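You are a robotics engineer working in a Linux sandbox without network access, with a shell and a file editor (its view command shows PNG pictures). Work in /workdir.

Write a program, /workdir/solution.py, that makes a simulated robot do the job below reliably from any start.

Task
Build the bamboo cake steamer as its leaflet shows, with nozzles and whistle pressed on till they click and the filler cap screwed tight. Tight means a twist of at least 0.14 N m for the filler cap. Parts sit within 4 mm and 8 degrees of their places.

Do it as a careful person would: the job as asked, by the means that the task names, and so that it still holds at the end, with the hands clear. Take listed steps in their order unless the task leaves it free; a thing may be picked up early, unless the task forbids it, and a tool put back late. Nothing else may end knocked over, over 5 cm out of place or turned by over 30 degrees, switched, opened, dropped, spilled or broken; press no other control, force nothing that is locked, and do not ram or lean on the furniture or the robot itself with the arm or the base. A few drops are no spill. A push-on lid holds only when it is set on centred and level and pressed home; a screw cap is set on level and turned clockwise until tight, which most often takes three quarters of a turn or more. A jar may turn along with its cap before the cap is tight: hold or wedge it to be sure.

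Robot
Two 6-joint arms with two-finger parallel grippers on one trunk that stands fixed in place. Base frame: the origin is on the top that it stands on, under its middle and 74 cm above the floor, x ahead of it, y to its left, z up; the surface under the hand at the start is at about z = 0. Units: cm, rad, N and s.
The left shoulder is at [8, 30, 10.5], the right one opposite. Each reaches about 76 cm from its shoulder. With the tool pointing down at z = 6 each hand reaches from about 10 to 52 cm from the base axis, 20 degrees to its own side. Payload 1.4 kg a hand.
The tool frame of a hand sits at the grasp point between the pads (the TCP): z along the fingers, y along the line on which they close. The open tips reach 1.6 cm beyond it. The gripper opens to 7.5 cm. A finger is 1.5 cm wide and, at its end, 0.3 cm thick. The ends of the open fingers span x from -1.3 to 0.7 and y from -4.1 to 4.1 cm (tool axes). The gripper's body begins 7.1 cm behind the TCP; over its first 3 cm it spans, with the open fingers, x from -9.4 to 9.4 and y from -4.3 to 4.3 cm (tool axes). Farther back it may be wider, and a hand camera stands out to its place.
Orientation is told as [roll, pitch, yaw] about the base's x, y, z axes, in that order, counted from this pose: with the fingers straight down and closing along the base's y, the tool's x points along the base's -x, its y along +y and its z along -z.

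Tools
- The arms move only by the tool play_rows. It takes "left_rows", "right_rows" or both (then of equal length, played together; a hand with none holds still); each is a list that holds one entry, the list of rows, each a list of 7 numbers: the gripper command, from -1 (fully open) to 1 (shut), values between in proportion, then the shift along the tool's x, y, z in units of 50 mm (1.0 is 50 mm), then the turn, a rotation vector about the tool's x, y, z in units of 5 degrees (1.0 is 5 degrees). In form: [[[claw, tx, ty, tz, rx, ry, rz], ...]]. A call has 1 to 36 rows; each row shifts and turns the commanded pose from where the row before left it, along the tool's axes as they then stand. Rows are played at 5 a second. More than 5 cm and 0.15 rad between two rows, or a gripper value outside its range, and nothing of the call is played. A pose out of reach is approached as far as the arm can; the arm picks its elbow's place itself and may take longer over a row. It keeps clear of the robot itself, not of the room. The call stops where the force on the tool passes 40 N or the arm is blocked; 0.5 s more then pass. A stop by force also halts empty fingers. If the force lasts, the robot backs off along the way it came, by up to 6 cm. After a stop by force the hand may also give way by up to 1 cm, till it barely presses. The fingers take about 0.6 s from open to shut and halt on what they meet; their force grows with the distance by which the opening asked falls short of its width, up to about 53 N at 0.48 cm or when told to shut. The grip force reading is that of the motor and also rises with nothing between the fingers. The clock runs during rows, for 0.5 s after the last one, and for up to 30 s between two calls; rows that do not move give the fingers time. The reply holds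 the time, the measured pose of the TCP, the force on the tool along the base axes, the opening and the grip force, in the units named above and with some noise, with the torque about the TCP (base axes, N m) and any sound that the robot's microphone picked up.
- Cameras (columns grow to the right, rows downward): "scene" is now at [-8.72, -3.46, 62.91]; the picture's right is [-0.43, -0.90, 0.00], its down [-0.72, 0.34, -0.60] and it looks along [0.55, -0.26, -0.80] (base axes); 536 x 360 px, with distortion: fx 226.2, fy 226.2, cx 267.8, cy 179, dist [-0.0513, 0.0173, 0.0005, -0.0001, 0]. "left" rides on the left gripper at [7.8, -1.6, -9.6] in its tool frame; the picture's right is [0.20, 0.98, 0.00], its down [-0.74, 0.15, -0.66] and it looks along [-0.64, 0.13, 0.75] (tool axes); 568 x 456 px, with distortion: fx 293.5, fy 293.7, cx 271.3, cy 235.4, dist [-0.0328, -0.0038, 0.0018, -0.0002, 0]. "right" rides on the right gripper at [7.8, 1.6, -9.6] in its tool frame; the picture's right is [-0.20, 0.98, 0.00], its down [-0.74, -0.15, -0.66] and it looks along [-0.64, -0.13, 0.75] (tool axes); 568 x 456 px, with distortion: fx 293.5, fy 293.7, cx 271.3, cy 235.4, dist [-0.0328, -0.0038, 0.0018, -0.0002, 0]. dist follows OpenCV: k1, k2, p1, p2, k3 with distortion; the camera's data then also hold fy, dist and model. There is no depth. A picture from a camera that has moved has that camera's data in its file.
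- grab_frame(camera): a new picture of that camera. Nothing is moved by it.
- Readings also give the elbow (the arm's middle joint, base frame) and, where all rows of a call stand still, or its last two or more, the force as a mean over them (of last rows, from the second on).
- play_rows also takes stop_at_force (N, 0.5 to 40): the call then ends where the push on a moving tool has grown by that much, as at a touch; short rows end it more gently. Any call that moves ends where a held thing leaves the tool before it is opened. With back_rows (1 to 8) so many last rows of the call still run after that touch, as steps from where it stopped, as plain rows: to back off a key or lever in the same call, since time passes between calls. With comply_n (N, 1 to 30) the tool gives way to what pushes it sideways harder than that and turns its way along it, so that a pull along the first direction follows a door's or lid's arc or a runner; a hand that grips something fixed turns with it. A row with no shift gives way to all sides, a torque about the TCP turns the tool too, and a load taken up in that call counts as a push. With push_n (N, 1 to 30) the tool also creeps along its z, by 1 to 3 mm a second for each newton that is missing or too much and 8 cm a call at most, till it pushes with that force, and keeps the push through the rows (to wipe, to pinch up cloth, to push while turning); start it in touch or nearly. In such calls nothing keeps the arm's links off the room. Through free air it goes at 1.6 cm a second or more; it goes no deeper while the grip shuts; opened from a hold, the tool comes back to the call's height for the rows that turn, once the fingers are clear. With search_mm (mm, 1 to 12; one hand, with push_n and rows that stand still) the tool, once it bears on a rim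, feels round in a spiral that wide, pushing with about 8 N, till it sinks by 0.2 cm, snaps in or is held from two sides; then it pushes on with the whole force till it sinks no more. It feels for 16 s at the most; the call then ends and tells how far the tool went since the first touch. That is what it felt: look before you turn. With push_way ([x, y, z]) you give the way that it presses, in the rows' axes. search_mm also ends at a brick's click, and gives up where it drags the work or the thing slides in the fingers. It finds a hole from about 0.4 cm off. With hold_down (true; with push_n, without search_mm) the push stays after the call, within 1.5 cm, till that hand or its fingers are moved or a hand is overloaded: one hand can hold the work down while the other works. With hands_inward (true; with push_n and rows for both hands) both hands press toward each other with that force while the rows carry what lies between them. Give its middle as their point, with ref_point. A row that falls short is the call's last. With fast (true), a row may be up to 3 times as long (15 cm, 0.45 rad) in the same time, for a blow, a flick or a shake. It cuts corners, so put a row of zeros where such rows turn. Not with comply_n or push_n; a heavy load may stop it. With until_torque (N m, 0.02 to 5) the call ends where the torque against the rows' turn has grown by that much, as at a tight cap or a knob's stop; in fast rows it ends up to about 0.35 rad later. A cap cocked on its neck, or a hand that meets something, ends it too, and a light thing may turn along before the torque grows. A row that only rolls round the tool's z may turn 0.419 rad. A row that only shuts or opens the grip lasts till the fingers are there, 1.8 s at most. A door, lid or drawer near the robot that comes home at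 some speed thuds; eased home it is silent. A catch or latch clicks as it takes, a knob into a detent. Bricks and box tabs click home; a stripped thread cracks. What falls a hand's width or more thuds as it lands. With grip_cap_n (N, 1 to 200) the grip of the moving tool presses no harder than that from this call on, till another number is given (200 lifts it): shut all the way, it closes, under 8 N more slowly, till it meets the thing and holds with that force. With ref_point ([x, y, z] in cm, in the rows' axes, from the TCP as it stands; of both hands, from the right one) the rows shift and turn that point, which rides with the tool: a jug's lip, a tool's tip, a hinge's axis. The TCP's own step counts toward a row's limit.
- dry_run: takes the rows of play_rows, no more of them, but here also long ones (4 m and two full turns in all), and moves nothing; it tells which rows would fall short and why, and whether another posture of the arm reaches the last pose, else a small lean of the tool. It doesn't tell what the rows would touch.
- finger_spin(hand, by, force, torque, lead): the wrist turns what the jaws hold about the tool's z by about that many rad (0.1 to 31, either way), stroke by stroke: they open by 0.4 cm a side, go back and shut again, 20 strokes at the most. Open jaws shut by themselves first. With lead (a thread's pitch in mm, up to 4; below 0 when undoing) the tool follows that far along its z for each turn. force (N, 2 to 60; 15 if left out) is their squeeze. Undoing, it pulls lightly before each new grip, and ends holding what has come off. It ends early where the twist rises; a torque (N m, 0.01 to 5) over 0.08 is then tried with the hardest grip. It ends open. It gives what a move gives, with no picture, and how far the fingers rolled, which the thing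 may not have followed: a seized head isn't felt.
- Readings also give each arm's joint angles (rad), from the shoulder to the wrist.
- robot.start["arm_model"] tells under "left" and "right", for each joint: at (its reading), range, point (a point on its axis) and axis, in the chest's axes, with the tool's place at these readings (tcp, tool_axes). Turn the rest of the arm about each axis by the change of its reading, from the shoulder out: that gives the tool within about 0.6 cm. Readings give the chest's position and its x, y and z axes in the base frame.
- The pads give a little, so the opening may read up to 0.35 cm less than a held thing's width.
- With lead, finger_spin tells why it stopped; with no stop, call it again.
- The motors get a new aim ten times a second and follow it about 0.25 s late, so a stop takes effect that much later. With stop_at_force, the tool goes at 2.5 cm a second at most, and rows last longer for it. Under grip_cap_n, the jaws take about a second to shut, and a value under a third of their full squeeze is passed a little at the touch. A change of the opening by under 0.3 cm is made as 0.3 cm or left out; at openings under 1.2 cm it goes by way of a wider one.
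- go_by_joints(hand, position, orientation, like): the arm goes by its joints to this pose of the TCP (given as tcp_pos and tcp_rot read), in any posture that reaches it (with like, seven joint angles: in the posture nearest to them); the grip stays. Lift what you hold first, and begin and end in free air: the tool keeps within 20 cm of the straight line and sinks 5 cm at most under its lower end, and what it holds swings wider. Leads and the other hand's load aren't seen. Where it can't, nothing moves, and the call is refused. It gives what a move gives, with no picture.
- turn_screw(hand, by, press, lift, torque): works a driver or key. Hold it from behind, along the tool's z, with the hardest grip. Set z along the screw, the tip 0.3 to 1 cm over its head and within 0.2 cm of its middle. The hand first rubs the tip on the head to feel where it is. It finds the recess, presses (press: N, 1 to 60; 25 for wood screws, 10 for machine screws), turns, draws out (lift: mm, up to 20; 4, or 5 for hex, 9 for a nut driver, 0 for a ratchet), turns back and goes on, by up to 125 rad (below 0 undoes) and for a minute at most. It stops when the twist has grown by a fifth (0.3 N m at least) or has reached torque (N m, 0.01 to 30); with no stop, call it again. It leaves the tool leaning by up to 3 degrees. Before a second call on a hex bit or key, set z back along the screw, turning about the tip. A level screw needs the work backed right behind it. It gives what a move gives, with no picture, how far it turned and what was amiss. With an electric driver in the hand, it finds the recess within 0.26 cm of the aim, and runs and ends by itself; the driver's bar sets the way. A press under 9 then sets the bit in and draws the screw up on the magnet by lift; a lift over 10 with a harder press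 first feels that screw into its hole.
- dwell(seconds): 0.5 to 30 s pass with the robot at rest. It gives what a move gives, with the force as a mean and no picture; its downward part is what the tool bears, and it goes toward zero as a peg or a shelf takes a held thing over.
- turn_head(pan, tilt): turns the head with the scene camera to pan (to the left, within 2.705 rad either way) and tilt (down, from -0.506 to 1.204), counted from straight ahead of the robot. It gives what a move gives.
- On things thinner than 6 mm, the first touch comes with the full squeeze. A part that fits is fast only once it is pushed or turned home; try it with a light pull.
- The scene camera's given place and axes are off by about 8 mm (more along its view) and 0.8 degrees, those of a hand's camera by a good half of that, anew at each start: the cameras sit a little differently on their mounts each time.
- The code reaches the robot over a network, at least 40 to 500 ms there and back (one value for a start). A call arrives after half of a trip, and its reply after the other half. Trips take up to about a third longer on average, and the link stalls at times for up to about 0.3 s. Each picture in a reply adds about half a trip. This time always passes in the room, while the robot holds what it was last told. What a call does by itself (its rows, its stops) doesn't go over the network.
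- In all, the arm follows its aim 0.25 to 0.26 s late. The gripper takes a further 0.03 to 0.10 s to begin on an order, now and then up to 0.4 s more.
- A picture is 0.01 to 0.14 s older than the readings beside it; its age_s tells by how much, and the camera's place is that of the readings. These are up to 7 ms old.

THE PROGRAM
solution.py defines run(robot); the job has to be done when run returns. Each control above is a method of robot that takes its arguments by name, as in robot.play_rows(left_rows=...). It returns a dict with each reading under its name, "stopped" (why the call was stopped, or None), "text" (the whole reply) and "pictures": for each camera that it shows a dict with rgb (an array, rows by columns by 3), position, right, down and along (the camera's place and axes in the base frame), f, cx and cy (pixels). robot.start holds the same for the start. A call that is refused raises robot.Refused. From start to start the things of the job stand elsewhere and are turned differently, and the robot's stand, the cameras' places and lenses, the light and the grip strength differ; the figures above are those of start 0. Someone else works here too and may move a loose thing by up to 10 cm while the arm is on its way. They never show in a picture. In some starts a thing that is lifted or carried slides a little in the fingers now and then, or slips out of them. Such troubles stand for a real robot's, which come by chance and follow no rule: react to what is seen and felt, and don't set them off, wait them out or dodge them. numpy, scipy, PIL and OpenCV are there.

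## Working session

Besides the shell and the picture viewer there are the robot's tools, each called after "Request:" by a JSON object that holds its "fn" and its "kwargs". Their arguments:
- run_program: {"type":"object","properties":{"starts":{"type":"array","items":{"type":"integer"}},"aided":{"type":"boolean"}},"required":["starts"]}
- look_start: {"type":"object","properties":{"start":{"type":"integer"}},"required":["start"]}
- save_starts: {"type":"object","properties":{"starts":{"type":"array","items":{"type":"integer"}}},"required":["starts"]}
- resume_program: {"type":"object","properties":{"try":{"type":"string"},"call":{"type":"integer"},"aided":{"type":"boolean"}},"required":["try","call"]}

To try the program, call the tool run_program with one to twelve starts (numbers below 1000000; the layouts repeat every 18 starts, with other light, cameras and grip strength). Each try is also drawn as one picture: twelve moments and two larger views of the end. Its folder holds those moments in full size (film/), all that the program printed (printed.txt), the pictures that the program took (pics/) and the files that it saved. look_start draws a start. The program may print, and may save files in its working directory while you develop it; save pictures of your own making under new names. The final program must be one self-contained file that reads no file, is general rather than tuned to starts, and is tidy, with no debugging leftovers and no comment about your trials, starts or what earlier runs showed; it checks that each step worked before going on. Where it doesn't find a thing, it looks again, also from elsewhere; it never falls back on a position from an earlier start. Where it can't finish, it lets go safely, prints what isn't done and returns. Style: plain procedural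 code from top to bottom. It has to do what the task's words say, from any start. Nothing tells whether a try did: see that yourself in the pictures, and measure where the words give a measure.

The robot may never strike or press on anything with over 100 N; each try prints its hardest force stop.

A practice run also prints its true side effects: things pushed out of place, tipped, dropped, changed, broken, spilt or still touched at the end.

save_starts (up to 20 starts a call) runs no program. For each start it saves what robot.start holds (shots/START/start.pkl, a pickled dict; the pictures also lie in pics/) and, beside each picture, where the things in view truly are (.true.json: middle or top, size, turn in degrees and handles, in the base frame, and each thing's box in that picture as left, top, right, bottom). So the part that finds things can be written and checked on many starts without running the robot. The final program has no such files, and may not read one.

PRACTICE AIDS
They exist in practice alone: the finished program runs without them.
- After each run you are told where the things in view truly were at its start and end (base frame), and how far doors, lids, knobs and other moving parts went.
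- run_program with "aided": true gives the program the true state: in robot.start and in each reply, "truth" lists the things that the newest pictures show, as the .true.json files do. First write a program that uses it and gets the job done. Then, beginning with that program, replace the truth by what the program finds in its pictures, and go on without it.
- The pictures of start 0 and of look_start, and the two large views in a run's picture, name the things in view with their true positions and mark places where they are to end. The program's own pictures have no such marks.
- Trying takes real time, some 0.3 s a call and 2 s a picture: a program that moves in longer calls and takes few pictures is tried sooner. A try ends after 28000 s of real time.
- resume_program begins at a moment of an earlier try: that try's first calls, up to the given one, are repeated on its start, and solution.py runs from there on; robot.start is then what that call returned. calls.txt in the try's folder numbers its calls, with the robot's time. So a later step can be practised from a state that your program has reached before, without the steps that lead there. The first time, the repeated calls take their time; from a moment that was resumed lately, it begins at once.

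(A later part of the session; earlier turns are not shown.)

```bash
cd /workdir && cat src/d_*.py src/e_*.py
```

```text
# ---------------------------------------------------------------- fitting shapes to pictures

# Colours as log(red / green) and log(blue / green), and by how much each of the two may be off.
TINTS = {
    "bench": (-0.2, -0.1, 0.08, 0.08), "cream": (0.03, -0.12, 0.07, 0.07), "blue": (-0.46, 0.46, 0.3, 0.27),
    "boiler": (-0.02, 0.035, 0.1, 0.08), "deck": (0.48, -0.47, 0.17, 0.2), "cap": (1.05, -0.13, 0.4, 0.2),
    "whistle": (-0.01, -0.01, 0.09, 0.07), "nozzle": (0.24, -1.0, 0.2, 0.45), "rod": (0.28, -0.35, 0.11, 0.13),
    "cup": (-0.02, 0.035, 0.1, 0.07), "tube": (0.12, -0.46, 0.11, 0.18), "stopper": (-0.6, -0.63, 0.3, 0.28),
}


def tints(image):
    """Each pixel's colour, freed of the camera's cast by the green of the bench."""
    light = np.log(image + 4)
    tint = light[..., ::2] - light[..., 1:2]
    for _ in range(2):
        cast = (tint[::4, ::4] - np.float32(TINTS["bench"][:2])).reshape(-1, 2)
        green = length(cast) < 0.1
        if green.mean() > 0.04:
            tint -= np.median(cast[green], 0)
    return tint


def stain(view, *names):
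    """A picture that is 1 where the view has one of the named colours."""
    return np.any([length((view.tint - TINTS[name][:2]) / TINTS[name][2:]) < 1 for name in names], 0).astype(np.float32)


def make_view(job, name, picture):
    """A picture with its lens, and the direction of the edge at each pixel (as a doubled angle)."""
    if name in HANDS:
        arm = job.arms[name]
        take_reading(job, arm, camera_reading(picture) @ inverse(arm.mount))
    else:
        job.head.pose = camera_reading(picture)
    image = cv2.GaussianBlur(np.asarray(picture["rgb"], np.float32), (0, 0), 0.6)
    even = cv2.GaussianBlur(20 * np.sqrt(image + 8), (0, 0), 1.1 if name in HANDS else 0.5)
    across, down = cv2.Sobel(even, -1, 1, 0) / 8, cv2.Sobel(even, -1, 0, 1) / 8
    xx, yy, xy = np.sum(across**2, 2), np.sum(down**2, 2), np.sum(across * down, 2)
    lens = np.array([[picture["f"], 0, picture["cx"]], [0, picture.get("fy", picture["f"]), picture["cy"]], [0, 0, 1]])
    return Record(name=name, camera=job.cameras[name], head=job.head.pose, image=image, tint=tints(image), lens=lens,
                  distortion=np.array(picture.get("dist", np.zeros(5)), float),
                  grain=np.dstack([xx - yy, 2 * xy]) / (xx + yy + 8)[..., None])


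def project(view, points):
    camera = where(view.camera)
    local = (points - camera[:3, 3]) @ camera[:3, :3]
    x, y = np.moveaxis(np.clip(local[..., :2] / np.maximum(local[..., 2:], 0.01), -2, 2), -1, 0)
    k1, k2, p1, p2, k3 = view.distortion
    square = np.minimum(x * x + y * y, 2.5)
    scale = 1 + square * (k1 + square * (k2 + square * k3))
    bent = np.stack([x * scale + 2 * p1 * x * y + p2 * (square + 2 * x * x),
                     y * scale + 2 * p2 * x * y + p1 * (square + 2 * y * y)], -1)
    return bent * np.diag(view.lens)[:2] + view.lens[:2, 2]


def on_level(view, pixels, height):
    """The points at this height that the pixels show."""
    camera = where(view.camera)
    flat = cv2.undistortPoints(pixels[:, None].astype(float), view.lens, view.distortion)[:, 0]
    rays = np.c_[flat, np.ones(len(flat))] @ camera[:3, :3].T
    return camera[:3, 3] + rays * (height - camera[2, 3]) / np.minimum(rays[:, 2:], -1e-3)


def in_picture(view, pixels):
    return np.all((pixels > 3) & (pixels < np.array(view.image.shape[1::-1]) - 4), axis=-1)


def sample(image, pixels):
    """An image's values at a table (rows by columns by 2) of pixels."""
    return np.concatenate([cv2.remap(image, chunk.astype(np.float32), None, cv2.INTER_LINEAR)
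                           for chunk in np.array_split(pixels, len(pixels) // 8000 + 1)])


def edge_pixels(view, pose, edges):
    """The pixels of a shape's edges and the edges' normals there."""
    pixels = project(view, apply(pose, edges[:, :3]))
    along = unit(project(view, apply(pose, edges[:, :3] + 0.02 * edges[:, 3:])) - pixels)
    return pixels, along[..., ::-1] * (-1, 1)


def agreement(grain, pixels, normals):
    """From -1 to 1: how well the picture's edges at these pixels run as the normals ask."""
    found = sample(grain, pixels)
    x, y = normals[..., 0], normals[..., 1]
    return found[..., 0] * (x * x - y * y) + found[..., 1] * 2 * x * y


def nearest_edges(view, pixels, normals, reach):
    """How far along each normal the nearest clear edge lies, and a weight for it."""
    steps = np.arange(-reach - 1, reach + 1.01, 0.5)
    line = pixels[:, None] + normals[:, None] * steps[:, None]
    colours = sum(sample(view.image, line + side * normals[:, None, ::-1] * (1, -1)) for side in (-1, 0, 1)) / 3
    change, steps = length(colours[:, 2:] - colours[:, :-2]), steps[2:-2]
    before, here, after = change[:, :-2], change[:, 1:-1], change[:, 2:]
    merit = np.where((here >= before) & (here > after), np.minimum(here, 14) * np.exp(-(steps / reach) ** 2), 0)
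    best = np.arange(len(pixels)), merit.argmax(1)
    peak = 0.25 * (before - after)[best] / np.minimum((before - 2 * here + after)[best], -1e-6)
    offsets = steps[best[1]] + np.clip(peak, -0.25, 0.25)
    weights = np.clip(agreement(view.grain, (pixels + normals * offsets[:, None])[None], normals)[0], 0, 1) ** 2
    return offsets, weights * (merit[best] > 0)


def pixel_flow(view, pose, edges):
    """How each edge point's pixel moves with a small step of the pose (points by 2 by 6)."""
    pixels = project(view, apply(pose, edges[:, :3]))
    moved = [project(view, apply(nudged(pose, 1e-4 * step), edges[:, :3])) for step in np.eye(6)]
    return (np.stack(moved, -1) - pixels[..., None]) / 1e-4


def coarse_fit(view, pose, edges, covariance):
    """The step, of all that the covariance allows, with which the edges match the picture best."""
    edges = edges[::len(edges) // 120 + 1]
    pixels, normals = edge_pixels(view, pose, edges)
    root = np.linalg.cholesky(covariance)
    flow = pixel_flow(view, pose, edges) @ root
    squares, ways = np.linalg.eigh(np.einsum("nij,nik->jk", flow, flow) / len(edges))
    sizes, pitch = np.sqrt(np.maximum(squares, 1e-9)), 1.5
    while np.prod(2 * (3.3 * sizes // pitch) + 1) > 15000:
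        pitch *= 1.1
    lines = [np.arange(-(3.3 * size // pitch), 3.3 * size // pitch + 1) * pitch / size for size in sizes]
    trials = np.stack(np.meshgrid(*lines), -1).reshape(-1, 6) @ ways.T
    trials = trials[length(trials) < 3.8]
    grain = view.grain if pitch < 2.5 else cv2.GaussianBlur(view.grain, (0, 0), pitch / 2)
    moved = pixels + (trials @ flow.reshape(-1, 6).T).reshape(len(trials), -1, 2)
    merit = agreement(grain, moved, normals).mean(1) * (1 - 0.015 * np.sum(trials**2, 1))
    return root @ trials[merit.argmax()], pitch


def fine_fit(view, pose, edges, covariance, step, reach):
    """Refines a step by the nearest edges. Gives the step, and what the picture alone says of it."""
    for reach in (reach, 0.7 * reach, 2.5, 2, 2):
        trial = nudged(pose, step)
        pixels, normals = edge_pixels(view, trial, edges)
        offsets, weights = nearest_edges(view, pixels, normals, max(reach, 2))
        slope = np.einsum("ni,nij->nj", normals, pixel_flow(view, trial, edges))
        wanted = offsets + slope @ step
        for _ in range(3):
            trust = weights / (1 + ((wanted - slope @ step) / (0.4 * reach)) ** 2)
            knowledge, pull = slope.T @ (slope * trust[:, None]), slope.T @ (wanted * trust)
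            step = np.linalg.solve(knowledge + np.linalg.inv(covariance), pull)
    noise = np.linalg.inv(knowledge + np.diag([0.01] * 3 + [1.0] * 3))
    return step, noise @ pull, noise


def arm_rods(arm):
    """Rough rods round an arm, as (start, end, radius)."""
    points = apply(arm.foot.pose, arm_chain(arm.joints + arm.wrist.errors[:6])[1])
    hand = apply(where(arm.tool), np.array([[-4.4, 0, -7], [0, 0, 0], [8, 0, -10]]))
    return [(points[0], points[1], 5.5), (points[1], points[2], 5), (points[2], points[3], 6.5),
            (points[3], hand[0], 6.5), (hand[0], hand[1], 2 + arm.opening / 2), (points[4], hand[2], 2.5)]


def behind_arms(job, points, eye):
    hit = np.zeros(points.shape[:-1], bool)
    rays = unit(eye - points)
    for arm in job.arms.values():
        for start, end, radius in arm_rods(arm):
            for ball in np.linspace(start, end, int(length(end - start) / 3) + 2):
                along = np.sum((ball - points) * rays, -1)
                hit |= (along > 0) & (np.sum((ball - points) ** 2, -1) - along**2 < radius**2)
    return hit


def unhidden(job, view, points, but=None):
    """Which points are in the picture with no part of the job or of the robot before them."""
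    eye = where(view.camera)[:3, 3]
    clear = in_picture(view, project(view, points))
    screens = [(SHAPES[part.kind], where(part)) for part in known_parts(job, [but])]
    if view.name in HANDS:
        arm = job.arms[view.name]
        screens.append((fingers_shape(arm.opening), where(arm.tool)))
    else:
        clear &= ~behind_arms(job, points, eye)
    for form, pose in screens:
        if clear.any():
            clear[clear] = ~hidden_by(form, pose, points[clear], eye)
    return clear


def facing_edges(view, form, pose):
    eye = apply(inverse(pose), where(view.camera)[:3, 3])[0]
    edges = outline(form, eye)
    return edges[~hidden_by(form, np.eye(4), edges[:, :3], eye)]


def visible_edges(job, view, part, pose):
    """The edges that a part at this pose shows in the view, and their share of its outline."""
    edges = facing_edges(view, SHAPES[part.kind], pose)
    clear = unhidden(job, view, apply(pose, edges[:, :3]), but=part)
    return edges[clear], clear.mean()


def seen_from(job, view, body):
    """A body's pose, and how that pose as seen by the view's camera follows the filter's state."""
    (pose, slope), (camera, camera_slope) = locate(job, body), locate(job, view.camera)
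    return pose, slope - lever(pose[:3, 3] - camera[:3, 3]) @ camera_slope


def model_noise(view, pose, middle, size):
    """The error that is left in a fit however many edge points it has."""
    way = apply(pose, middle)[0] - where(view.camera)[:3, 3]
    pixel = length(way) / view.lens[0, 0]
    blur = 0.012 + 0.25 * pixel
    noise = np.diag([blur**2] * 3 + [(1.5 * blur / size) ** 2] * 3)
    noise[:3, :3] += np.outer(way, way) * (0.7 * blur / size) ** 2
    to_origin = lever(-pose[:3, :3] @ middle)
    return to_origin @ noise @ to_origin.T


def match(view, pose, edges):
    pixels, normals = edge_pixels(view, pose, edges)
    return agreement(view.grain, pixels[None], normals).mean()


def measure(job, view, part, allowed=None):
    """Fits a part near where it is thought to be. None where too little of it can be seen."""
    form = SHAPES[part.kind]
    pose, slope = seen_from(job, view, part)
    edges, share = visible_edges(job, view, part, pose)
    if len(edges) < 35 or share < (0.1 if part is job.deck else 0.3):
        return None
    expected = slope @ job.covariance @ slope.T
    if allowed is None:
        if np.sqrt(np.trace(expected[:2, :2])) > max(form.radius / 2, 1.5):
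            return None
        allowed = expected + np.diag(doubt(0.1, 0.1, 1.5 / form.radius, 1.5 / form.radius) ** 2)
    step, pitch = coarse_fit(view, pose, edges, allowed)
    edges, share = visible_edges(job, view, part, nudged(pose, step))
    if len(edges) < 30:
        return None
    step, offset, noise = fine_fit(view, pose, edges, allowed, step, 2 * pitch)
    noise = noise + model_noise(view, pose, UP * form.height / 2, min(form.radius, 7))
    return Record(slope=slope, offset=offset, noise=noise, share=share, pose=nudged(pose, step),
                  score=match(view, nudged(pose, step), edges),
                  surprise=offset @ np.linalg.solve(expected + noise, offset))


def measure_fingers(job, view):
    """Finds how a hand's camera sits on its mount from the fingers in its picture."""
    arm = job.arms[view.name]
    pose, slope = seen_from(job, view, arm.tool)
    edges = fingers_shape(arm.opening).edges
    allowed = slope @ job.covariance @ slope.T + np.diag(doubt(0.05, 0.05, 0.3, 0.3) ** 2)
    step, pitch = coarse_fit(view, pose, edges, allowed)
    step, offset, noise = fine_fit(view, pose, edges, allowed, step, 2 * pitch)
    found = match(view, nudged(pose, step), edges) > 0.7
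    if found:
        correct(job, slope, offset, noise + np.diag(doubt(0.05, 0.05, 0.8, 0.8) ** 2))
    return found


# ---------------------------------------------------------------- finding the parts

FLOOR_CORNER = np.array([-15, -100])
FLOOR_CELLS = np.stack(np.meshgrid(np.arange(-15.0, 70), np.arange(-100.0, 100), [0.0], indexing="ij"), -1)[:, :, 0]
LARGE = ("boiler", "deck")
GOOD_MATCH = {"boiler": 0.65, "deck": 0.48, "cap": 0.5, "whistle": 0.34, "nozzle": 0.4, "rod": 0.4, "cup": 0.47,
              "tube": 0.56, "stopper": 0.45}

# Where a part shows its colour: how far from its axis, and at which two heights.
PATCHES = {"boiler": (4.5, 8, 8), "deck": (4.5, 1, 1), "cap": (0.9, 1, 2), "whistle": (0.3, 1, 4.4),
           "nozzle": (0.35, 0.8, 2.2), "rod": (0.5, 7.3, 7.8), "cup": (1, 2.6, 3), "tube": (0.9, 2, 4),
           "stopper": (0.9, 1.4, 2)}


def patch_points(kind):
    width, low, high = PATCHES[kind]
    return np.array(list(itertools.product((-width, 0, width), (-width, 0, width), (low, high))), float)


def largest_area(cells):
    """The rectangle round the largest area of a map, which the things that stand on it may have split."""
    labels = cv2.connectedComponents(cv2.dilate(cells.astype(np.uint8), np.ones((7, 7))))[1]
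    area = np.zeros(cells.shape, np.uint8)
    if cells.any():
        points = np.argwhere(cells & (labels == np.bincount(labels[cells]).argmax()))[:, ::-1]
        cv2.fillConvexPoly(area, cv2.boxPoints(cv2.minAreaRect(np.float32(points))).round().astype(np.int32), 1)
    return area > 0


def map_floor(job):
    """Maps the bare bench, the trays and the bench's right end from the head camera's pictures."""
    seen = {names: np.zeros(FLOOR_CELLS.shape[:2], np.uint8) for names in (("bench",), ("cream",), ("blue", "deck"))}
    for view in job.overviews:
        job.head.pose = view.head
        for names, cells in seen.items():
            cells |= sample(stain(view, *names), project(view, FLOOR_CELLS)) > 0.5
    bare, cream, blue = [cv2.morphologyEx(cells, cv2.MORPH_OPEN, np.ones((3, 3))) > 0 for cells in seen.values()]
    bench = np.maximum.accumulate(bare, 0) & np.maximum.accumulate(bare[::-1], 0)[::-1]
    bench = cv2.morphologyEx(bench.astype(np.uint8), cv2.MORPH_CLOSE, np.ones((1, 15))) > 0
    cream, blue = largest_area(cream & bench), largest_area(blue & bench)
    job.floor = Record(bench=bench | cream | blue, trays=cream | blue, bare=bare & ~cream & ~blue,
                       right=FLOOR_CELLS[0, np.argmax(bare.sum(0) > 15), 1],
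                       back=np.max(FLOOR_CELLS[cream][:, 0], initial=44) + 5)


def on_map(cells, points):
    index = np.clip((points[..., :2] - FLOOR_CORNER).round(), 0, np.array(cells.shape) - 1).astype(int)
    return cells[index[..., 0], index[..., 1]]


def circle(radius, count=12, height=0.0):
    angle = np.linspace(0, 2 * np.pi, count, endpoint=False)
    return np.c_[radius * np.cos(angle), radius * np.sin(angle), 0 * angle + height]


def standing_things(job, but=()):
    """The shapes and poses of what stands on the bench."""
    return ROBOT_FEET + [(SHAPES[part.kind], where(part)) for part in known_parts(job, but)]


def likely_spots(job, view, kind):
    """Free places on the bench or a tray at which the view has the colour of this kind of part."""
    colour, floor, patch = stain(view, kind), stain(view, "bench", "cream", "blue"), patch_points(kind)
    stride = (2 if view.name in HANDS else 1) * (4 if kind in LARGE else 1)
    pixels = np.vstack([np.argwhere(colour[::stride, ::stride])[:, ::-1] * stride, (0, 0)])
    spots = on_level(view, pixels, PATCHES[kind][2] + TRAY_FLOOR / 2)
    spots = spots[np.unique(spots[:, :2] // (1.2 if kind in LARGE else 0.15), return_index=True, axis=0)[1]]
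    spots[:, 2] = TRAY_FLOOR * on_map(job.floor.trays, spots)
    ring = circle(SHAPES[kind].radius + 1.5)
    tests = [lambda: length(spots - where(view.camera)[:3, 3]) < (45 if view.name in HANDS else 130),
             lambda: abs(spots[:, 0] - 30) < 22 if kind in LARGE else on_map(job.floor.bench, spots),
             lambda: sample(floor, project(view, spots[:, None] + ring)).mean(1) > 0.25,
             lambda: sample(colour, project(view, spots[:, None] + patch)).mean(1) > 0.6,
             lambda: np.min([gap_to(*thing, spots + UP) for thing in standing_things(job)], 0) > 0.8,
             lambda: unhidden(job, view, spots + UP * PATCHES[kind][2])]
    for test in tests:
        if len(spots):
            spots = spots[test()]
    return spots


def likely_poses(job, view, kind):
    """Poses at which the view has the colour and the outline of this kind of part, the best first."""
    form, spots = SHAPES[kind], likely_spots(job, view, kind)
    grain = cv2.GaussianBlur(view.grain, (0, 0), 2) if kind in LARGE else view.grain
    tiles = spots[:, :2] // (2 * form.radius + 1) @ (1, 1000)
    found = []
    for tile in np.unique(tiles):
        group = spots[tiles == tile]
        for yaw in np.arange(0, {"boiler": 180, "deck": 360}.get(kind, 1), 7.5) * DEG:
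            edges = facing_edges(view, form, upright(group.mean(0), yaw))
            scores = agreement(grain, *edge_pixels(view, upright(group, yaw), edges[::len(edges) // 90 + 1])).mean(1)
            found.append((scores.max(), upright(group[scores.argmax()], yaw)))
    return [pose for score, pose in sorted(found, key=lambda entry: -entry[0])[:6] if score > 0.15]


def search(job, view, part):
    """Looks all over a view for a part whose place is not known."""
    form, fits = SHAPES[part.kind], []
    spread = doubt(0.8, 0.1, 0.1, 4) if part.kind in LARGE else doubt(0.2, 0.03, 0.1, 0.1)
    for pose in likely_poses(job, view, part.kind):
        put(job, part, None, pose, doubt(4, 0.03, 0.1, 10))
        fit = measure(job, view, part, np.diag(spread**2))
        if fit and fit.share > 0.55:
            fits.append((fit.score, fit, pose))
    score, fit, pose = max(fits, key=lambda entry: entry[0], default=(0, None, None))
    part.lost = score < GOOD_MATCH[part.kind] + 0.08 * (view.name in HANDS)
    part.score = score  # DEV
    part.seen = not part.lost
    if part.seen:
        put(job, part, None, pose, doubt(4, 0.03, 0.1, 10))
        correct(job, fit.slope, fit.offset, fit.noise)
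    return part.seen


def search_all(job, view):
    for kind in ("deck", "boiler", "tube", "stopper", "cap", "nozzle", "rod", "cup", "whistle"):
        for part in job.parts:
            if part.kind == kind and part.lost and not search(job, view, part):
                break


def follow(job, view, part):
    """Brings a part's pose up to date from a view. True if it is there, None if the view cannot tell."""
    fit = measure(job, view, part)
    if fit is None:
        return None
    enough = GOOD_MATCH[part.kind] - 0.03
    if view.name in HANDS and (fit.score < enough or fit.surprise > 30):
        before = job.covariance.copy()
        add_doubt(job, part, drift(part))
        again = measure(job, view, part)
        if again and again.score > max(enough, fit.score - 0.02) and again.share > 0.45:
            fit = again
        else:
            job.covariance = before
    if fit.score > enough and fit.surprise < 45:
        correct(job, fit.slope, fit.offset, fit.noise)
        part.misses = 0
        return True
    return False if fit.share > 0.6 and fit.score < enough else None


def drift(part):
    """How far a part may have slid or been nudged since it was last seen."""
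    size = max(SHAPES[part.kind].radius, 3)
    if part.parent is None:
        return doubt(0.6, 0.03, 0.3, 3)
    return doubt(0.3, 0.5, 20 / size, 3)


def look(job, name, *wanted):
    """Takes a picture, follows the parts in it and searches it for the lost ones.
    Where it shows none of the wanted parts, the first of them counts as lost."""
    view = make_view(job, name, job.robot.grab_frame(camera=name)["pictures"][name])
    eye = where(view.camera)[:3, 3]
    for part in job.parts:
        part.seen = None
    for part in sorted(known_parts(job), key=lambda part: length(where(part)[:3, 3] - eye) / SHAPES[part.kind].radius):
        distance = length(where(part)[:3, 3] - eye)
        if distance < 42 or name == "scene":
            part.seen = follow(job, view, part)
            part.misses += part.seen is False and distance < 25
            if part.misses > 1 and part.parent is None:
                lose(job, part)
    if wanted and not any(part.seen for part in wanted):
        lose(job, wanted[0])
    if name == "scene":
        job.overviews = job.overviews[:3] + [view]
        map_floor(job)
    search_all(job, view)
    return view
```

```bash
cd /workdir && cat src/f_*.py
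```

```text
# ---------------------------------------------------------------- moving the arms

FULL_OPENING = 7.5
TOO_HARD = 60


class Setback(Exception):
    """A step did not work out and has to be tried anew."""


def other_arm(job, arm):
    return job.arms["left" if arm.hand == "right" else "right"]


def note(job, reply):
    for arm in job.arms.values():
        take_reading(job, arm, tool_reading(reply, arm.hand))
        arm.opening = reply[arm.hand + "_opening"]
        arm.force = np.array(reply.get(arm.hand + "_mean force", reply[arm.hand + "_force"]))
    job.clicked |= "snap" in str(reply.get("heard"))
    return reply


def play(job, arm, commands, **options):
    """Takes an arm through commanded poses, one a row, and gives the last reply."""
    rows = []
    for pose in commands:
        step = step_between(np.eye(4), inverse(arm.command) @ pose)
        rows.append([float(value) for value in (arm.claw, *step[:3] / 5, *step[3:] / (5 * DEG))])
        arm.command = pose
    for first in range(0, len(rows), 36):
        reply = note(job, job.robot.play_rows(**{arm.hand + "_rows": [rows[first:first + 36]]}, **options))
        if reply["stopped"]:
            arm.command = arm.reading
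            break
    return reply


def set_opening(job, arm, opening, **options):
    arm.claw = 1 - 2 * min(opening, FULL_OPENING) / FULL_OPENING
    return play(job, arm, [arm.command] * 3, **options)


def glide(job, arm, poses, **options):
    """Takes the tool through true poses, one a row, allowing for how far it now trails its command."""
    steps = [step_between(arm.reading, reading_for(arm, pose)) for pose in poses]
    return play(job, arm, [nudged(arm.command, step) for step in steps], **options)


def shift(job, arm, goal, pace=1.2, rest=1, **options):
    """Moves the tool straight to a true pose."""
    start = where(arm.tool)
    step = step_between(start, goal)
    count = int(max(length(step[:3]) / pace, length(step[3:]) / 0.08)) + 1
    return glide(job, arm, [nudged(start, step * min(i / count, 1)) for i in range(1, count + rest + 1)], **options)


def true_joints(arm, poses):
    return arm_joints(inverse(arm.foot.pose) @ poses)


def strain(arm, poses):
    """0 for poses that the arm reaches with ease, over TOO_HARD for those that it does not reach."""
    joints, reach = true_joints(arm, poses)
    joints = joints - arm.wrist.errors[:6]
    room = np.minimum(joints - JOINT_LOW, JOINT_HIGH - joints).min(-1)
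    return TOO_HARD * (np.clip((0.15 - room) / 0.12, 0, 9) ** 4 + np.clip((3 - reach) / 2.4, 0, 9) ** 4)


def hand_balls(arm, opening):
    """Balls (x, y, z, radius) that cover the fingers, the gripper and its camera."""
    finger = np.array([(0.2, 0.1, 1.1, 0.45), (-0.6, 0.1, 0.6, 0.45), (0.2, 0.2, -0.6, 0.55), (-2, 0.1, -1, 0.55),
                       (0, 0.7, -2.8, 0.8), (-3.8, 0.2, -3, 0.7), (-0.3, 1.3, -5.2, 1.3), (-5.5, 0.6, -5.5, 1.2)])
    body = [(x, y, -8, 1.8) for x in (-0.3, -4, -7.8) for y in (-3, 0, 3)]
    body += [(-4.4, 0, -12, 4), (-4.4, 0, -16.6, 4.5), (4, arm.mount[1, 3] / 2, -13, 1.5)]
    camera = np.r_[arm.mount[:3, 3] - arm.mount[:3, 2], 2.2]
    return np.vstack([(finger + (0, opening / 2, 0, 0)) * (1, side, 1, 1) for side in (-1, 1)] + [body, camera])


def load_balls(part):
    form = SHAPES[part.kind]
    if part.kind in LARGE:
        rim = form.edges[::5, :3]
        points, radius = np.vstack([rim, rim * (1, 1, 0), rim[::2] * (0.5, 0.5, 0)]), 0.2
    else:
        points, radius = np.outer(np.linspace(0.6 * form.radius, form.height - 1, 3), UP), form.radius
    return np.c_[apply(part.pose, points), np.full(len(points), radius)]


def gap_to_rod(points, start, end):
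    along = np.clip(np.sum((points - start) * (end - start), -1) / np.sum((end - start) ** 2, -1), 0, 1)
    return length(points - start - along[..., None] * (end - start))


def crowding(job, arm, poses, balls, margin, but=(), rods=()):
    """For each tool pose, how much nearer than the margin the arm comes to the things about it."""
    links = apply(arm.foot.pose, arm_chain(true_joints(arm, poses)[0])[1])
    points = np.concatenate([apply(poses, balls[:, :3]), links[..., 2:4, :]], -2)
    radii = np.r_[balls[:, 3], 5, 4.5]
    x, y, z = np.moveaxis(points, -1, 0)
    gaps = [gap_to(form, pose, points) for form, pose in standing_things(job, but)]
    gaps += [z, y - job.floor.right - 1.5, job.floor.back + 0.3 * z - x]
    gaps += [gap_to_rod(points, start, end) - radius for start, end, radius in rods]
    gaps = [np.min(gap - radii, -1) for gap in gaps]
    own = gap_to_rod(points[..., :-2, :], links[..., 1:2, :], links[..., 2:3, :]) - 5.5
    gaps.append(np.min(own - radii[:-2], -1))
    return np.sum(np.clip(margin - np.array(gaps), 0, None) ** 2, 0)


def ways_up(arm, pose):
    """Joint angles for poses ever higher above this one, drawn in and tilted as far as the reach asks."""
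    out = unit((pose[:3, 3] - arm.foot.pose[:3, 3]) * (1, 1, 0))
    ease = np.arange(12.0)
    ways = [true_joints(arm, pose)[0]]
    for height in (3, 6, 10, 14, 19):
        poses = pose_of(pose[:3, 3] + height * UP - np.outer(0.7 * ease, out),
                        turn(np.outer(4 * DEG * ease, np.cross(out, UP))) @ pose[:3, :3])
        ways.append(true_joints(arm, poses[np.argmin(strain(arm, poses) + 0.3 * ease)])[0])
    return ways


def route(job, arm, goal):
    """Joint angles, closely spaced, along a short way to the goal that keeps clear of everything."""
    start = where(arm.tool)
    hand = hand_balls(arm, arm.opening if arm.held else FULL_OPENING)
    balls = np.vstack([hand, load_balls(arm.held)]) if arm.held else hand
    ups, downs = ways_up(arm, start), ways_up(arm, goal)

    def cost(first, last, count):
        joints = np.linspace(first, last, count, axis=-2)
        poses = arm.foot.pose @ arm_chain(joints)[0]
        steps = np.diff(poses[..., :3, 3], axis=-2)
        way = length(steps).sum(-1) + 6 * length(last - first)
        near = crowding(job, arm, poses, balls, 3, [arm.held], arm_rods(other_arm(job, arm))).mean(-1)
        low = np.sum(np.clip(11 - poses[..., 1:, 2, 3], 0, None) * length(steps[..., :2]), -1)
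        return way * (1 + 2 * near) + 0.25 * low

    ups, downs = np.array(ups), np.array(downs)
    costs = cost(ups[0], ups, 7)[:, None] + cost(ups[:, None], downs, 22) + cost(downs, downs[0], 7)
    up, down = np.unravel_index(costs.argmin(), costs.shape)
    corners = [ups[0], ups[up], downs[down], downs[0]]
    return np.vstack([np.linspace(first, last, 60) for first, last in zip(corners, corners[1:])])


def travel(job, arm, goal, opening=None, pace=3.5):
    """Moves the tool through free air to a true pose."""
    joints = route(job, arm, goal)
    poses = arm.foot.pose @ arm_chain(joints)[0]
    turns = length(turn_vector(poses[1:, :3, :3] @ np.swapaxes(poses[:-1, :3, :3], 1, 2)))
    effort = np.r_[0, np.cumsum(np.maximum(length(np.diff(poses[:, :3, 3], axis=0)), 30 * turns) / pace)]
    count = int(effort[-1]) + 3
    speeds = np.minimum(np.minimum(np.arange(count) + 1, count - np.arange(count)), 3)
    marks = np.cumsum(speeds) / speeds.sum() * effort[-1]
    joints = np.transpose([np.interp(marks, effort, angles) for angles in joints.T])
    commands = [reading_for(arm, pose) for pose in arm.foot.pose @ arm_chain(joints)[0]]
    if length(step_between(arm.command, arm.reading) * (1, 1, 1, 20, 20, 20)) > 0.5:
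        arm.command = arm.reading
    if opening is not None:
        arm.claw = 1 - 2 * opening / FULL_OPENING
    reply = play(job, arm, commands + commands[-1:])
    if reply["stopped"]:
        raise Setback("the arm was stopped on its way")
    if length(arm.command[:3, 3] - arm.reading[:3, 3]) > 1.2:
        raise Setback("the arm fell short of its goal")


def rest_pose(arm, swing):
    return pose_of(arm.foot.pose[:3, 3] + (34 * np.cos(swing), 34 * np.sin(swing), 27), tool_axes(swing, 35 * DEG))


def park(job, arm, swing=None):
    """Takes an empty hand up and away from the work."""
    if swing is None:
        swing = 80 * DEG if arm.hand == "left" else -85 * DEG if job.floor.right < -76 else 0.0
    goal = rest_pose(arm, swing)
    if length(goal[:3, 3] - where(arm.tool)[:3, 3]) > 5:
        travel(job, arm, goal, FULL_OPENING)


def call_on(job, arm):
    """Gives the bench to one arm."""
    job.busy = arm
    park(job, other_arm(job, arm))


YAWS = np.arange(-180, 180, 10) * DEG


def heading_to(arm, point):
    way = point - arm.foot.pose[:3, 3]
    return np.arctan2(way[..., 1], way[..., 0])


def awkwardness(job, arm, poses, opening, but=(), margin=1.3, aside=0.0):
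    """How badly tool poses suit the arm and the things about them; best are those turned by aside from the arm."""
    twist = wrapped(yaw_of(poses) - heading_to(arm, poses[..., :3, 3]) - aside)
    return strain(arm, poses) + twist**2 + 12 * crowding(job, arm, poses, hand_balls(arm, opening), margin, but)


def look_at(job, arm, point, aside=0.0, height=13.0, back=8.0, margin=4.0):
    """Looks at a point with a hand's camera, from as near to the wished place as the arm gets."""
    yaws, tilts, backs, heights = [grid.ravel() for grid in np.meshgrid(
        heading_to(arm, point) + aside * np.array([0, 0.5, 1]) + [[-0.5], [0], [0.5]],
        np.array([5, 15, 25, 35]) * DEG, back + np.array([-6, 0, 6, 14, 22]), height + np.array([0, 4]))]
    headings = np.c_[np.cos(yaws), np.sin(yaws), 0 * yaws]
    poses = pose_of(point - backs[:, None] * headings + np.outer(heights, UP), tool_axes(yaws, tilts))
    sight = unit(apply(inverse(poses @ arm.mount), point)[:, 0])
    costs = awkwardness(job, arm, poses, FULL_OPENING, (), margin, aside) + 0.1 * abs(backs - back) + 0.1 * heights
    travel(job, arm, poses[np.argmin(costs + 25 * (1 - sight[:, 2]))], FULL_OPENING)
    return look(job, arm.hand)
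```

```bash
cd /workdir && cat src/g_*.py src/h_*.py
```

```text
# ---------------------------------------------------------------- handling the parts

PAD = np.array([0.0, 0.0, 0.9])
TILTS = np.arange(10, 41, 5) * DEG


def leaflet_step(base, places, height, width, depth, push=0, yaws=(0.0,)):
    """On which part and where on it a part goes, at which height it is held and how wide it is there,
    how deep it goes onto or into its seat, and how hard it is pushed."""
    return Record(base=base, poses=[upright(place, yaw) for place in places for yaw in yaws],
                  height=height, width=width, depth=depth, push=push)


STEPS = {
    "deck": leaflet_step("boiler", [UP * DECK_SEAT], 3.1, 2.7, 0.8, yaws=(0.0, np.pi)),
    "whistle": leaflet_step("deck", [WHISTLE_AT], 4.1, 2.06, 0.9, push=28),
    "cap": leaflet_step("deck", [NECK_AT + UP * 0.65], 1.7, 3.84, 0.45, push=6),
    "nozzle": leaflet_step("deck", STUBS_AT, 2.5, 1.58, 1.1, push=28),
    "rod": leaflet_step("deck", [HOLDER_AT], 7.4, 2.66, 2.85),
    "cup": leaflet_step("nozzle", [UP * 1.5], 2.3, 4.7, 1.7),
    "tube": leaflet_step("cup", [UP * 1.9], 4.9, 3.88, 1.2),
    "stopper": leaflet_step("tube", [UP * 5.15], 2.65, 1.48, 1.05),
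}
CLICKING = ("whistle", "nozzle")


def open_for(kind):
    return min(STEPS[kind].width + 2.6, FULL_OPENING)


def before(grip):
    """Where the hand stops for a last look on its way to a grip."""
    yaw = yaw_of(grip)
    return pose_of(np.stack([-2 * np.cos(yaw), -2 * np.sin(yaw), 3.8 + 0 * yaw], -1)) @ grip


def holds(kind, yaws=YAWS, tilts=TILTS):
    """The ways to hold a part, as tool poses in the part's frame, by tilt and yaw."""
    axes = tool_axes(*np.meshgrid(yaws, tilts))
    middle = np.r_[KNOB_AT[:2] if kind == "deck" else (0, 0), STEPS[kind].height]
    return pose_of(middle - axes @ PAD, axes)


def taking_costs(job, arm, part, hold):
    poses = where(part) @ hold
    costs = sum(awkwardness(job, arm, pose, open_for(part.kind), [part]) for pose in (poses, before(poses)))
    tilts = np.arccos(-poses[..., 2, 2])
    return costs / 2 + strain(arm, raised(poses, 3)) + ((tilts - 18 * DEG) / (12 * DEG)) ** 2


def setting_costs(job, arm, kind, poses):
    """How badly these tool poses suit for setting a part down."""
    step = STEPS[kind]
    return awkwardness(job, arm, poses, step.width + 1, [arm.held]) + strain(arm, raised(poses, step.depth + 1.8))


def grips(arm, part):
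    return abs(arm.opening - STEPS[part.kind].width + 0.15) < 0.4


def check_hold(arm):
    if not grips(arm, arm.held):
        raise Setback(f"the {arm.held.kind} has slipped out of the fingers")


def close_on(job, arm, part, grip):
    """Brings the open fingers round a part and shuts them."""
    shift(job, arm, grip)
    if length(where(arm.tool)[:3, 3] - grip[:3, 3]) > 0.15 and length(arm.force) < 6:
        shift(job, arm, grip)
    if length(where(arm.tool)[:3, 3] - grip[:3, 3]) < 0.45:
        set_opening(job, arm, 0)
    if not grips(arm, part):
        set_opening(job, arm, open_for(part.kind))
        shift(job, arm, before(grip))
        add_doubt(job, part, drift(part))
        raise Setback(f"the fingers did not get round the {part.kind}")


def take(job, arm, part, hold):
    """Picks a part up, after a look at it from close by."""
    call_on(job, arm)
    planned, cost = where(part), taking_costs(job, arm, part, hold)
    travel(job, arm, before(planned @ hold), open_for(part.kind))
    look(job, arm.hand, part)
    moved = length(where(part)[:3, 3] - planned[:3, 3])
    if part.lost or moved > 1.5 or taking_costs(job, arm, part, hold) > cost + 15:
        raise Setback(f"things have changed round the {part.kind}")
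    if moved > 0.5:
        shift(job, arm, before(where(part) @ hold))
    close_on(job, arm, part, where(part) @ hold)
    pose = inverse(where(arm.tool)) @ where(part)
    pose[1, 3] -= (pose @ hold)[1, 3]
    put(job, part, arm.tool, where(arm.tool) @ pose, doubt(0.1, 0.3, 1.5, 1.5))
    arm.held = part
    shift(job, arm, raised(where(arm.tool), 3.4))
    check_hold(arm)


def carrying(part, place, height=0.0):
    """The tool pose with which the held part is this high over a place."""
    return raised(place, height) @ inverse(part.pose)


def place_of(seat):
    return where(seat.base) @ seat.pose


def height_over(part, seat):
    return (where(part) - place_of(seat))[2, 3]


def line_up(job, arm, seat, depth):
    """Brings the held part to just above its seat, by pictures of both. Gives its place, turned to suit the hand."""
    part = arm.held
    spins = upright((0, 0, 0), np.zeros(1) if part.kind in LARGE else YAWS)
    spin = spins[setting_costs(job, arm, part.kind, carrying(part, place_of(seat) @ spins)).argmin()]
    travel(job, arm, carrying(part, place_of(seat) @ spin, depth + 1.8), pace=2 if part.kind in LARGE else 3)
    for _ in range(5):
        check_hold(arm)
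        add_doubt(job, part, doubt(0.02, 0.2, 0.5, 0.5))
        look(job, arm.hand, *[job.deck, seat.base] * bool(seat.base and job.deck.seat))
        if not known(seat.base):
            raise Setback("the steamer is not where it was")
        place = upright(place_of(seat)[:3, 3], yaw_of(place_of(seat))) @ spin
        miss = step_between(where(part), raised(place, depth + 0.6))
        if length(miss[:3]) < 0.3 and length(miss[3:]) * SHAPES[part.kind].radius < 0.25:
            return place
        shift(job, arm, carrying(part, place, depth + (0.6 if length(miss[:2]) < 1 else 1.8)))
    raise Setback(f"the {part.kind} could not be lined up")


def lower(job, arm, place, depth):
    """Lowers the held part till it touches."""
    part = arm.held
    for height in (0.45, 0.35, 0.3):
        shift(job, arm, carrying(part, place, depth + height))
        if length((where(part) - place)[:2, 3]) < 0.05:
            break
    shift(job, arm, carrying(part, place, -0.6), pace=0.25, rest=0, stop_at_force=4)
    check_hold(arm)


def downward(arm):
    return [float(value) for value in -where(arm.tool)[2, :3]]


def press(job, arm, force, **options):
    """Presses straight down and eases off again."""
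    play(job, arm, [arm.command] * 10, push_n=force, push_way=downward(arm), **options)
    play(job, arm, [arm.command] * 7, push_n=1, push_way=downward(arm))
    check_hold(arm)


def seat_part(job, arm, seat):
    """Sets the held part on its seat and pushes it home. False if it stays too high or does not click."""
    part, step = arm.held, STEPS[arm.held.kind]
    job.clicked = False
    lower(job, arm, line_up(job, arm, seat, step.depth), step.depth)
    if height_over(part, seat) > 0.55 and seat.base is job.deck:
        press(job, arm, 10, search_mm=7)
    elif height_over(part, seat) > 0.3:
        press(job, arm, 3)
    if height_over(part, seat) > 0.55:
        return False
    for force in (step.push, 30) if part.kind in CLICKING else (step.push,):
        if force and not job.clicked:
            press(job, arm, force)
    return job.clicked or part.kind not in CLICKING


def let_go(job, arm, seat):
    """Opens the fingers a little, draws back and looks at the part that was set down."""
    part = arm.held
    pose = upright(np.r_[(where(part) + place_of(seat))[:2, 3] / 2, place_of(seat)[2, 3]], yaw_of(where(part)))
    put(job, part, seat.base, pose, doubt(0.15, 0.1, 6 / max(SHAPES[part.kind].radius, 3), 1))
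    arm.held = None
    set_opening(job, arm, STEPS[part.kind].width + 1)
    shift(job, arm, raised(where(arm.tool), 3))
    look(job, arm.hand)


def sits(part, seat):
    """Whether a part is, by the pictures, on its seat."""
    pose = inverse(place_of(seat)) @ where(part)
    lean = lean_of(pose)
    return length(pose[:2, 3]) < 0.4 and lean < 7 * DEG and pose[2, 3] + 0.6 * lean * SHAPES[part.kind].radius < 0.4


def set_down(job, arm, seat):
    """Sets the held part on a seat, or on the bench for a seat with no base, and lets go of it."""
    part = arm.held
    if seat.base is None:
        lower(job, arm, line_up(job, arm, seat, 0), 0)
        return let_go(job, arm, seat)
    for _ in range(3):
        if seat_part(job, arm, seat):
            break
        shift(job, arm, raised(where(arm.tool), STEPS[part.kind].depth + 1.8 - height_over(part, seat)))
        add_doubt(job, part, drift(part))
    else:
        raise Setback(f"the {part.kind} does not go home")
    let_go(job, arm, seat)
    if part.kind in CLICKING:
        put(job, part, seat.base, place_of(seat), doubt(0.02, 0.02, 0.3, 0.3))
    elif part.seen is False:
        lose(job, part)
    if part.lost or not sits(part, seat):
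        raise Setback(f"the {part.kind} does not sit right")
    part.seat = seat
    if part is job.deck:
        boiler, deck = where(job.boiler), where(part)
        put(job, part, None, upright(np.r_[deck[:2, 3], DECK_SEAT], yaw_of(deck)), doubt(0.3, 0.03, 0.1, 1))
        put(job, job.boiler, part, boiler, doubt(0.1, 0.03, 0.1, 0.5))


def widest_stroke(job, arm, place):
    """The longest clockwise row of tool poses in which the arm can hold a cap at this place."""
    poses = place @ holds("cap", heading_to(arm, place[:3, 3]) - yaw_of(place) - 0.125 * np.arange(-14, 15))
    costs = awkwardness(job, arm, poses, STEPS["cap"].width + 1.4, [job.cap], margin=0.9)
    rows = [poses[tilt, list(run)] for tilt in range(len(TILTS))
            for free, run in itertools.groupby(range(poses.shape[1]), lambda i: costs[tilt, i] < 10) if free]
    return max(rows, key=len, default=[])


def tighten(job):
    """Screws the cap down stroke by stroke, till it holds against a twist well over the one asked for."""
    neck = pose_of(NECK_AT + UP * 0.25)
    arm = max(job.arms.values(), key=lambda arm: len(widest_stroke(job, arm, where(job.deck) @ neck)) + 6 * (arm is job.busy))
    stroke = widest_stroke(job, arm, where(job.deck) @ neck)
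    if len(stroke) < 6:
        raise Setback("no arm can turn the cap")
    stroke = inverse(where(job.deck)) @ stroke
    call_on(job, arm)
    travel(job, arm, before(where(job.deck) @ stroke[0]), STEPS["cap"].width + 1.4)
    planned = where(job.cap)
    look(job, arm.hand, job.deck)
    if job.deck.lost or length((where(job.cap) - planned)[:3, 3]) > 1:
        raise Setback("the steamer is not where it was")
    for _ in range(3 + 150 // (len(stroke) - 3)):
        close_on(job, arm, job.cap, where(job.deck) @ stroke[0])
        push = dict(push_n=4, push_way=downward(arm))
        if glide(job, arm, where(job.deck) @ stroke[1:-2], until_torque=0.3, **push)["stopped"]:
            middle = where(job.deck) @ neck
            onward = middle @ upright((0, 0, 0), -0.07 * np.array([1, 2, 3, 3])) @ inverse(middle) @ where(arm.tool)
            job.tight = glide(job, arm, onward, **push)[arm.hand + "_moment"][2] > 0.32 and grips(arm, job.cap)
        set_opening(job, arm, STEPS["cap"].width + 1.4)
        add_doubt(job, job.cap, doubt(0, 0.2, 0, 0))
        if job.tight:
            job.cap.seat.pose = pose_of(NECK_AT)
            break
        reached = np.argmin(abs(wrapped(yaw_of(where(job.deck) @ stroke) - yaw_of(where(arm.tool)))))
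        glide(job, arm, raised(where(job.deck) @ stroke[reached::-1], 0.5))
    shift(job, arm, raised(where(arm.tool), 3))
    look(job, arm.hand)
    if not (job.tight and sits(job.cap, job.cap.seat)):
        job.tight, job.cap.seat = False, None
        raise Setback("the cap does not screw down")


# ---------------------------------------------------------------- the job

HANDOVER = 8

# How far from an arm's foot each kind of part is set on the deck with ease.
EASY_REACH = {"whistle": 48, "cap": 43, "nozzle": 48, "rod": 44, "cup": 48, "tube": 46, "stopper": 42}


def nearest_arm(job, point):
    return min(job.arms.values(), key=lambda arm: length(point - arm.foot.pose[:3, 3]))


def parts_of(job, kind):
    return [part for part in job.parts if part.kind == kind]


def middle_of(job, *kinds):
    return np.mean([where(part)[:3, 3] for part in job.parts if part.kind in kinds and not part.lost], 0)


def get_bearings(job):
    """Finds the parts from above, then has each hand look at them from several sides to learn its arm's errors."""
    start = job.robot.start["pictures"]
    for hand in HANDS:
        measure_fingers(job, make_view(job, hand, start[hand]))
    job.overviews.append(make_view(job, "scene", start["scene"]))
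    map_floor(job)
    for arm in job.arms.values():
        park(job, arm, arm.joints[0] if arm.hand == "left" else min(arm.joints[0], 0))
    park(job, job.arms["left"])
    park(job, job.arms["right"], 0.0)
    look(job, "scene")
    if any(part.lost for part in job.parts):
        park(job, job.arms["right"], 55 * DEG)
        look(job, "scene")
    for hand, subjects in (("left", ("deck", "boiler")), ("right", ("boiler", "stopper"))):
        arm = job.arms[hand]
        call_on(job, arm)
        for kind, aside in zip(np.repeat(subjects, 2), (0.0, 0.6, 0.6, -0.6)):
            point = middle_of(job, kind) + UP * PATCHES[kind][1]
            if length(point - ARM_FOOT[hand]) < 62:
                look_at(job, arm, point, aside)
        set_opening(job, arm, 2.5)
        measure_fingers(job, look(job, hand))
    map_floor(job)


def hunt(job, part):
    """Looks for a lost part: about where it was, from above, and then at ever more places on the bench."""
    hint = part.pose[:3, 3] * (1, 1, 0) if part.pose[:3, 3].any() else middle_of(job, part.kind, "stopper")
    places = FLOOR_CELLS[5::15, 10::15].reshape(-1, 3)
    spans = np.min([length(places - foot) for foot in ARM_FOOT.values()], 0)
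    places = places[on_map(job.floor.bench, places) & (spans > 12) & (spans < 58)]
    for count, point in enumerate([hint, *places[np.argsort(length(places - hint))]]):
        arm = nearest_arm(job, point)
        call_on(job, arm)
        look_at(job, arm, point, job.chance.uniform(-0.5, 0.5))
        if part.lost and count % 6 == 0:
            park(job, arm)
            look(job, "scene")
        if not part.lost:
            return
    raise Setback(f"a {part.kind} is nowhere to be seen")


def reach_cost(job, pose):
    """How hard the arms would find it to build on a deck at this pose, handing parts over where they must."""
    total = 0
    for kind, easy in EASY_REACH.items():
        places = {"whistle": [WHISTLE_AT], "cap": [NECK_AT], "rod": [HOLDER_AT]}.get(kind, STUBS_AT)
        for part, place in zip(parts_of(job, kind), apply(pose, places)):
            spans = np.array([length((place - foot)[:2]) for foot in ARM_FOOT.values()])
            fetch = np.array([length(where(part)[:3, 3] - foot) * (not part.lost) for foot in ARM_FOOT.values()])
            total += np.min(np.clip((fetch - 50) / 4, 0, 2) + ((spans - np.clip(spans, 22, easy)) / 4) ** 2)
    return total


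def free_seats(job, kind):
    step = STEPS[kind]
    taken = [part.seat for part in parts_of(job, kind) if part.seat]
    return [Record(base=base, pose=pose, cost=reach_cost(job, where(base) @ pose) if kind == "deck" else 0)
            for base in parts_of(job, step.base) for pose in step.poses
            if not any(seat.base is base and seat.pose is pose for seat in taken)]


def spare_place(job, part, arms):
    """A free, level place within the reach of these arms."""
    radius = SHAPES[part.kind].radius
    level = [cv2.distanceTransform(cells.astype(np.uint8), cv2.DIST_L2, 5) for cells in (job.floor.bare, job.floor.trays)]
    spots = FLOOR_CELLS[np.maximum(*level) > radius + 2.5]
    spots[:, 2] = TRAY_FLOOR * on_map(job.floor.trays, spots)
    room = np.min([gap_to(*thing, spots + UP) for thing in standing_things(job, [part])], 0)
    spans = np.array([length(spots - arm.foot.pose[:3, 3]) for arm in arms])
    costs = np.sum((spans - np.clip(spans, 24, 38)) ** 2, 0) / 30 + np.clip(8 - room, 0, None) ** 2 + 9 * (spots[:, 0] < 9)
    return Record(base=None, pose=upright(spots[costs.argmin()], yaw_of(where(part))))


def plan(job, parts, seats):
    """Chooses the next part, its seat, the arm and the grip. No seat: the other arm has to take the part over."""
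    kind, arms = parts[0].kind, list(job.arms.values())
    taking = np.array([[taking_costs(job, arm, part, holds(kind)) + part.troubles * job.chance.uniform(0, 2, len(YAWS))
                        for part in parts] for arm in arms])
    setting = np.array([[setting_costs(job, arm, kind, place_of(seat) @ holds(kind)) + seat.cost
                         for seat in seats] for arm in arms])
    if kind != "deck":
        setting = setting.min(-1, keepdims=True)
    direct = taking[:, :, None] + setting[:, None]
    relayed = taking[:, :, None] + setting[::-1].min((-1, -2), keepdims=True)[:, None] + HANDOVER
    costs = np.minimum(direct, relayed) + np.reshape([arm is not job.busy for arm in arms], (2, 1, 1, 1, 1))
    table = costs.min((0, 3, 4))
    part, seat = min(zip(*linear_sum_assignment(np.minimum(table, 3 * TOO_HARD))), key=lambda pair: table[pair])
    if table[part, seat] - seats[seat].cost > 2 * TOO_HARD:
        raise Setback(f"no arm gets the {kind} to its place")
    arm, tilt, yaw = np.unravel_index(costs[:, part, seat].argmin(), costs[:, part, seat].shape)
    choice = arm, part, seat, tilt, yaw
    job.cost = table[part, seat]  # DEV
    return arms[arm], parts[part], holds(kind)[tilt, yaw], seats[seat] if direct[choice] < relayed[choice] else None


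def fit(job, kind):
    """Brings one more part of this kind to its seat, or nearer to it."""
    loose = [part for part in parts_of(job, kind) if part.seat is None]
    if all(part.lost for part in loose):
        hunt(job, loose[0])
    loose = [part for part in loose if not part.lost]
    arm, part, hold, seat = plan(job, [part for part in loose if part.parent] or loose, free_seats(job, kind))
    part.troubles += 1
    take(job, arm, part, hold)
    set_down(job, arm, seat or spare_place(job, part, job.arms.values()))
    part.troubles -= 1


def recover(job):
    """Frees the busy hand after a setback."""
    arm = job.busy
    if arm.held and grips(arm, arm.held):
        set_down(job, arm, spare_place(job, arm.held, [arm]))
    elif arm.held:
        lose(job, arm.held)
        arm.held = None
        set_opening(job, arm, arm.opening + 1)
        shift(job, arm, raised(where(arm.tool), 3))


def still_to_do(job):
    """What the leaflet still asks for, in its order."""
    tasks = []
    for kind in STEPS:
        tasks += [kind for part in parts_of(job, kind) if part.seat is None]
        tasks += ["tightening"] * (kind == "cap" and not job.tight)
    return tasks


def build(job):
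    setbacks = 0
    while still_to_do(job) and setbacks < 4:
        try:
            recover(job)
            if still_to_do(job)[0] == "tightening":
                tighten(job)
            else:
                fit(job, still_to_do(job)[0])
        except Setback as setback:
            setbacks += 1
            print(setback)


def run(robot):
    job = new_job(robot)
    get_bearings(job)
    build(job)
    for arm in job.arms.values():
        park(job, arm)
```

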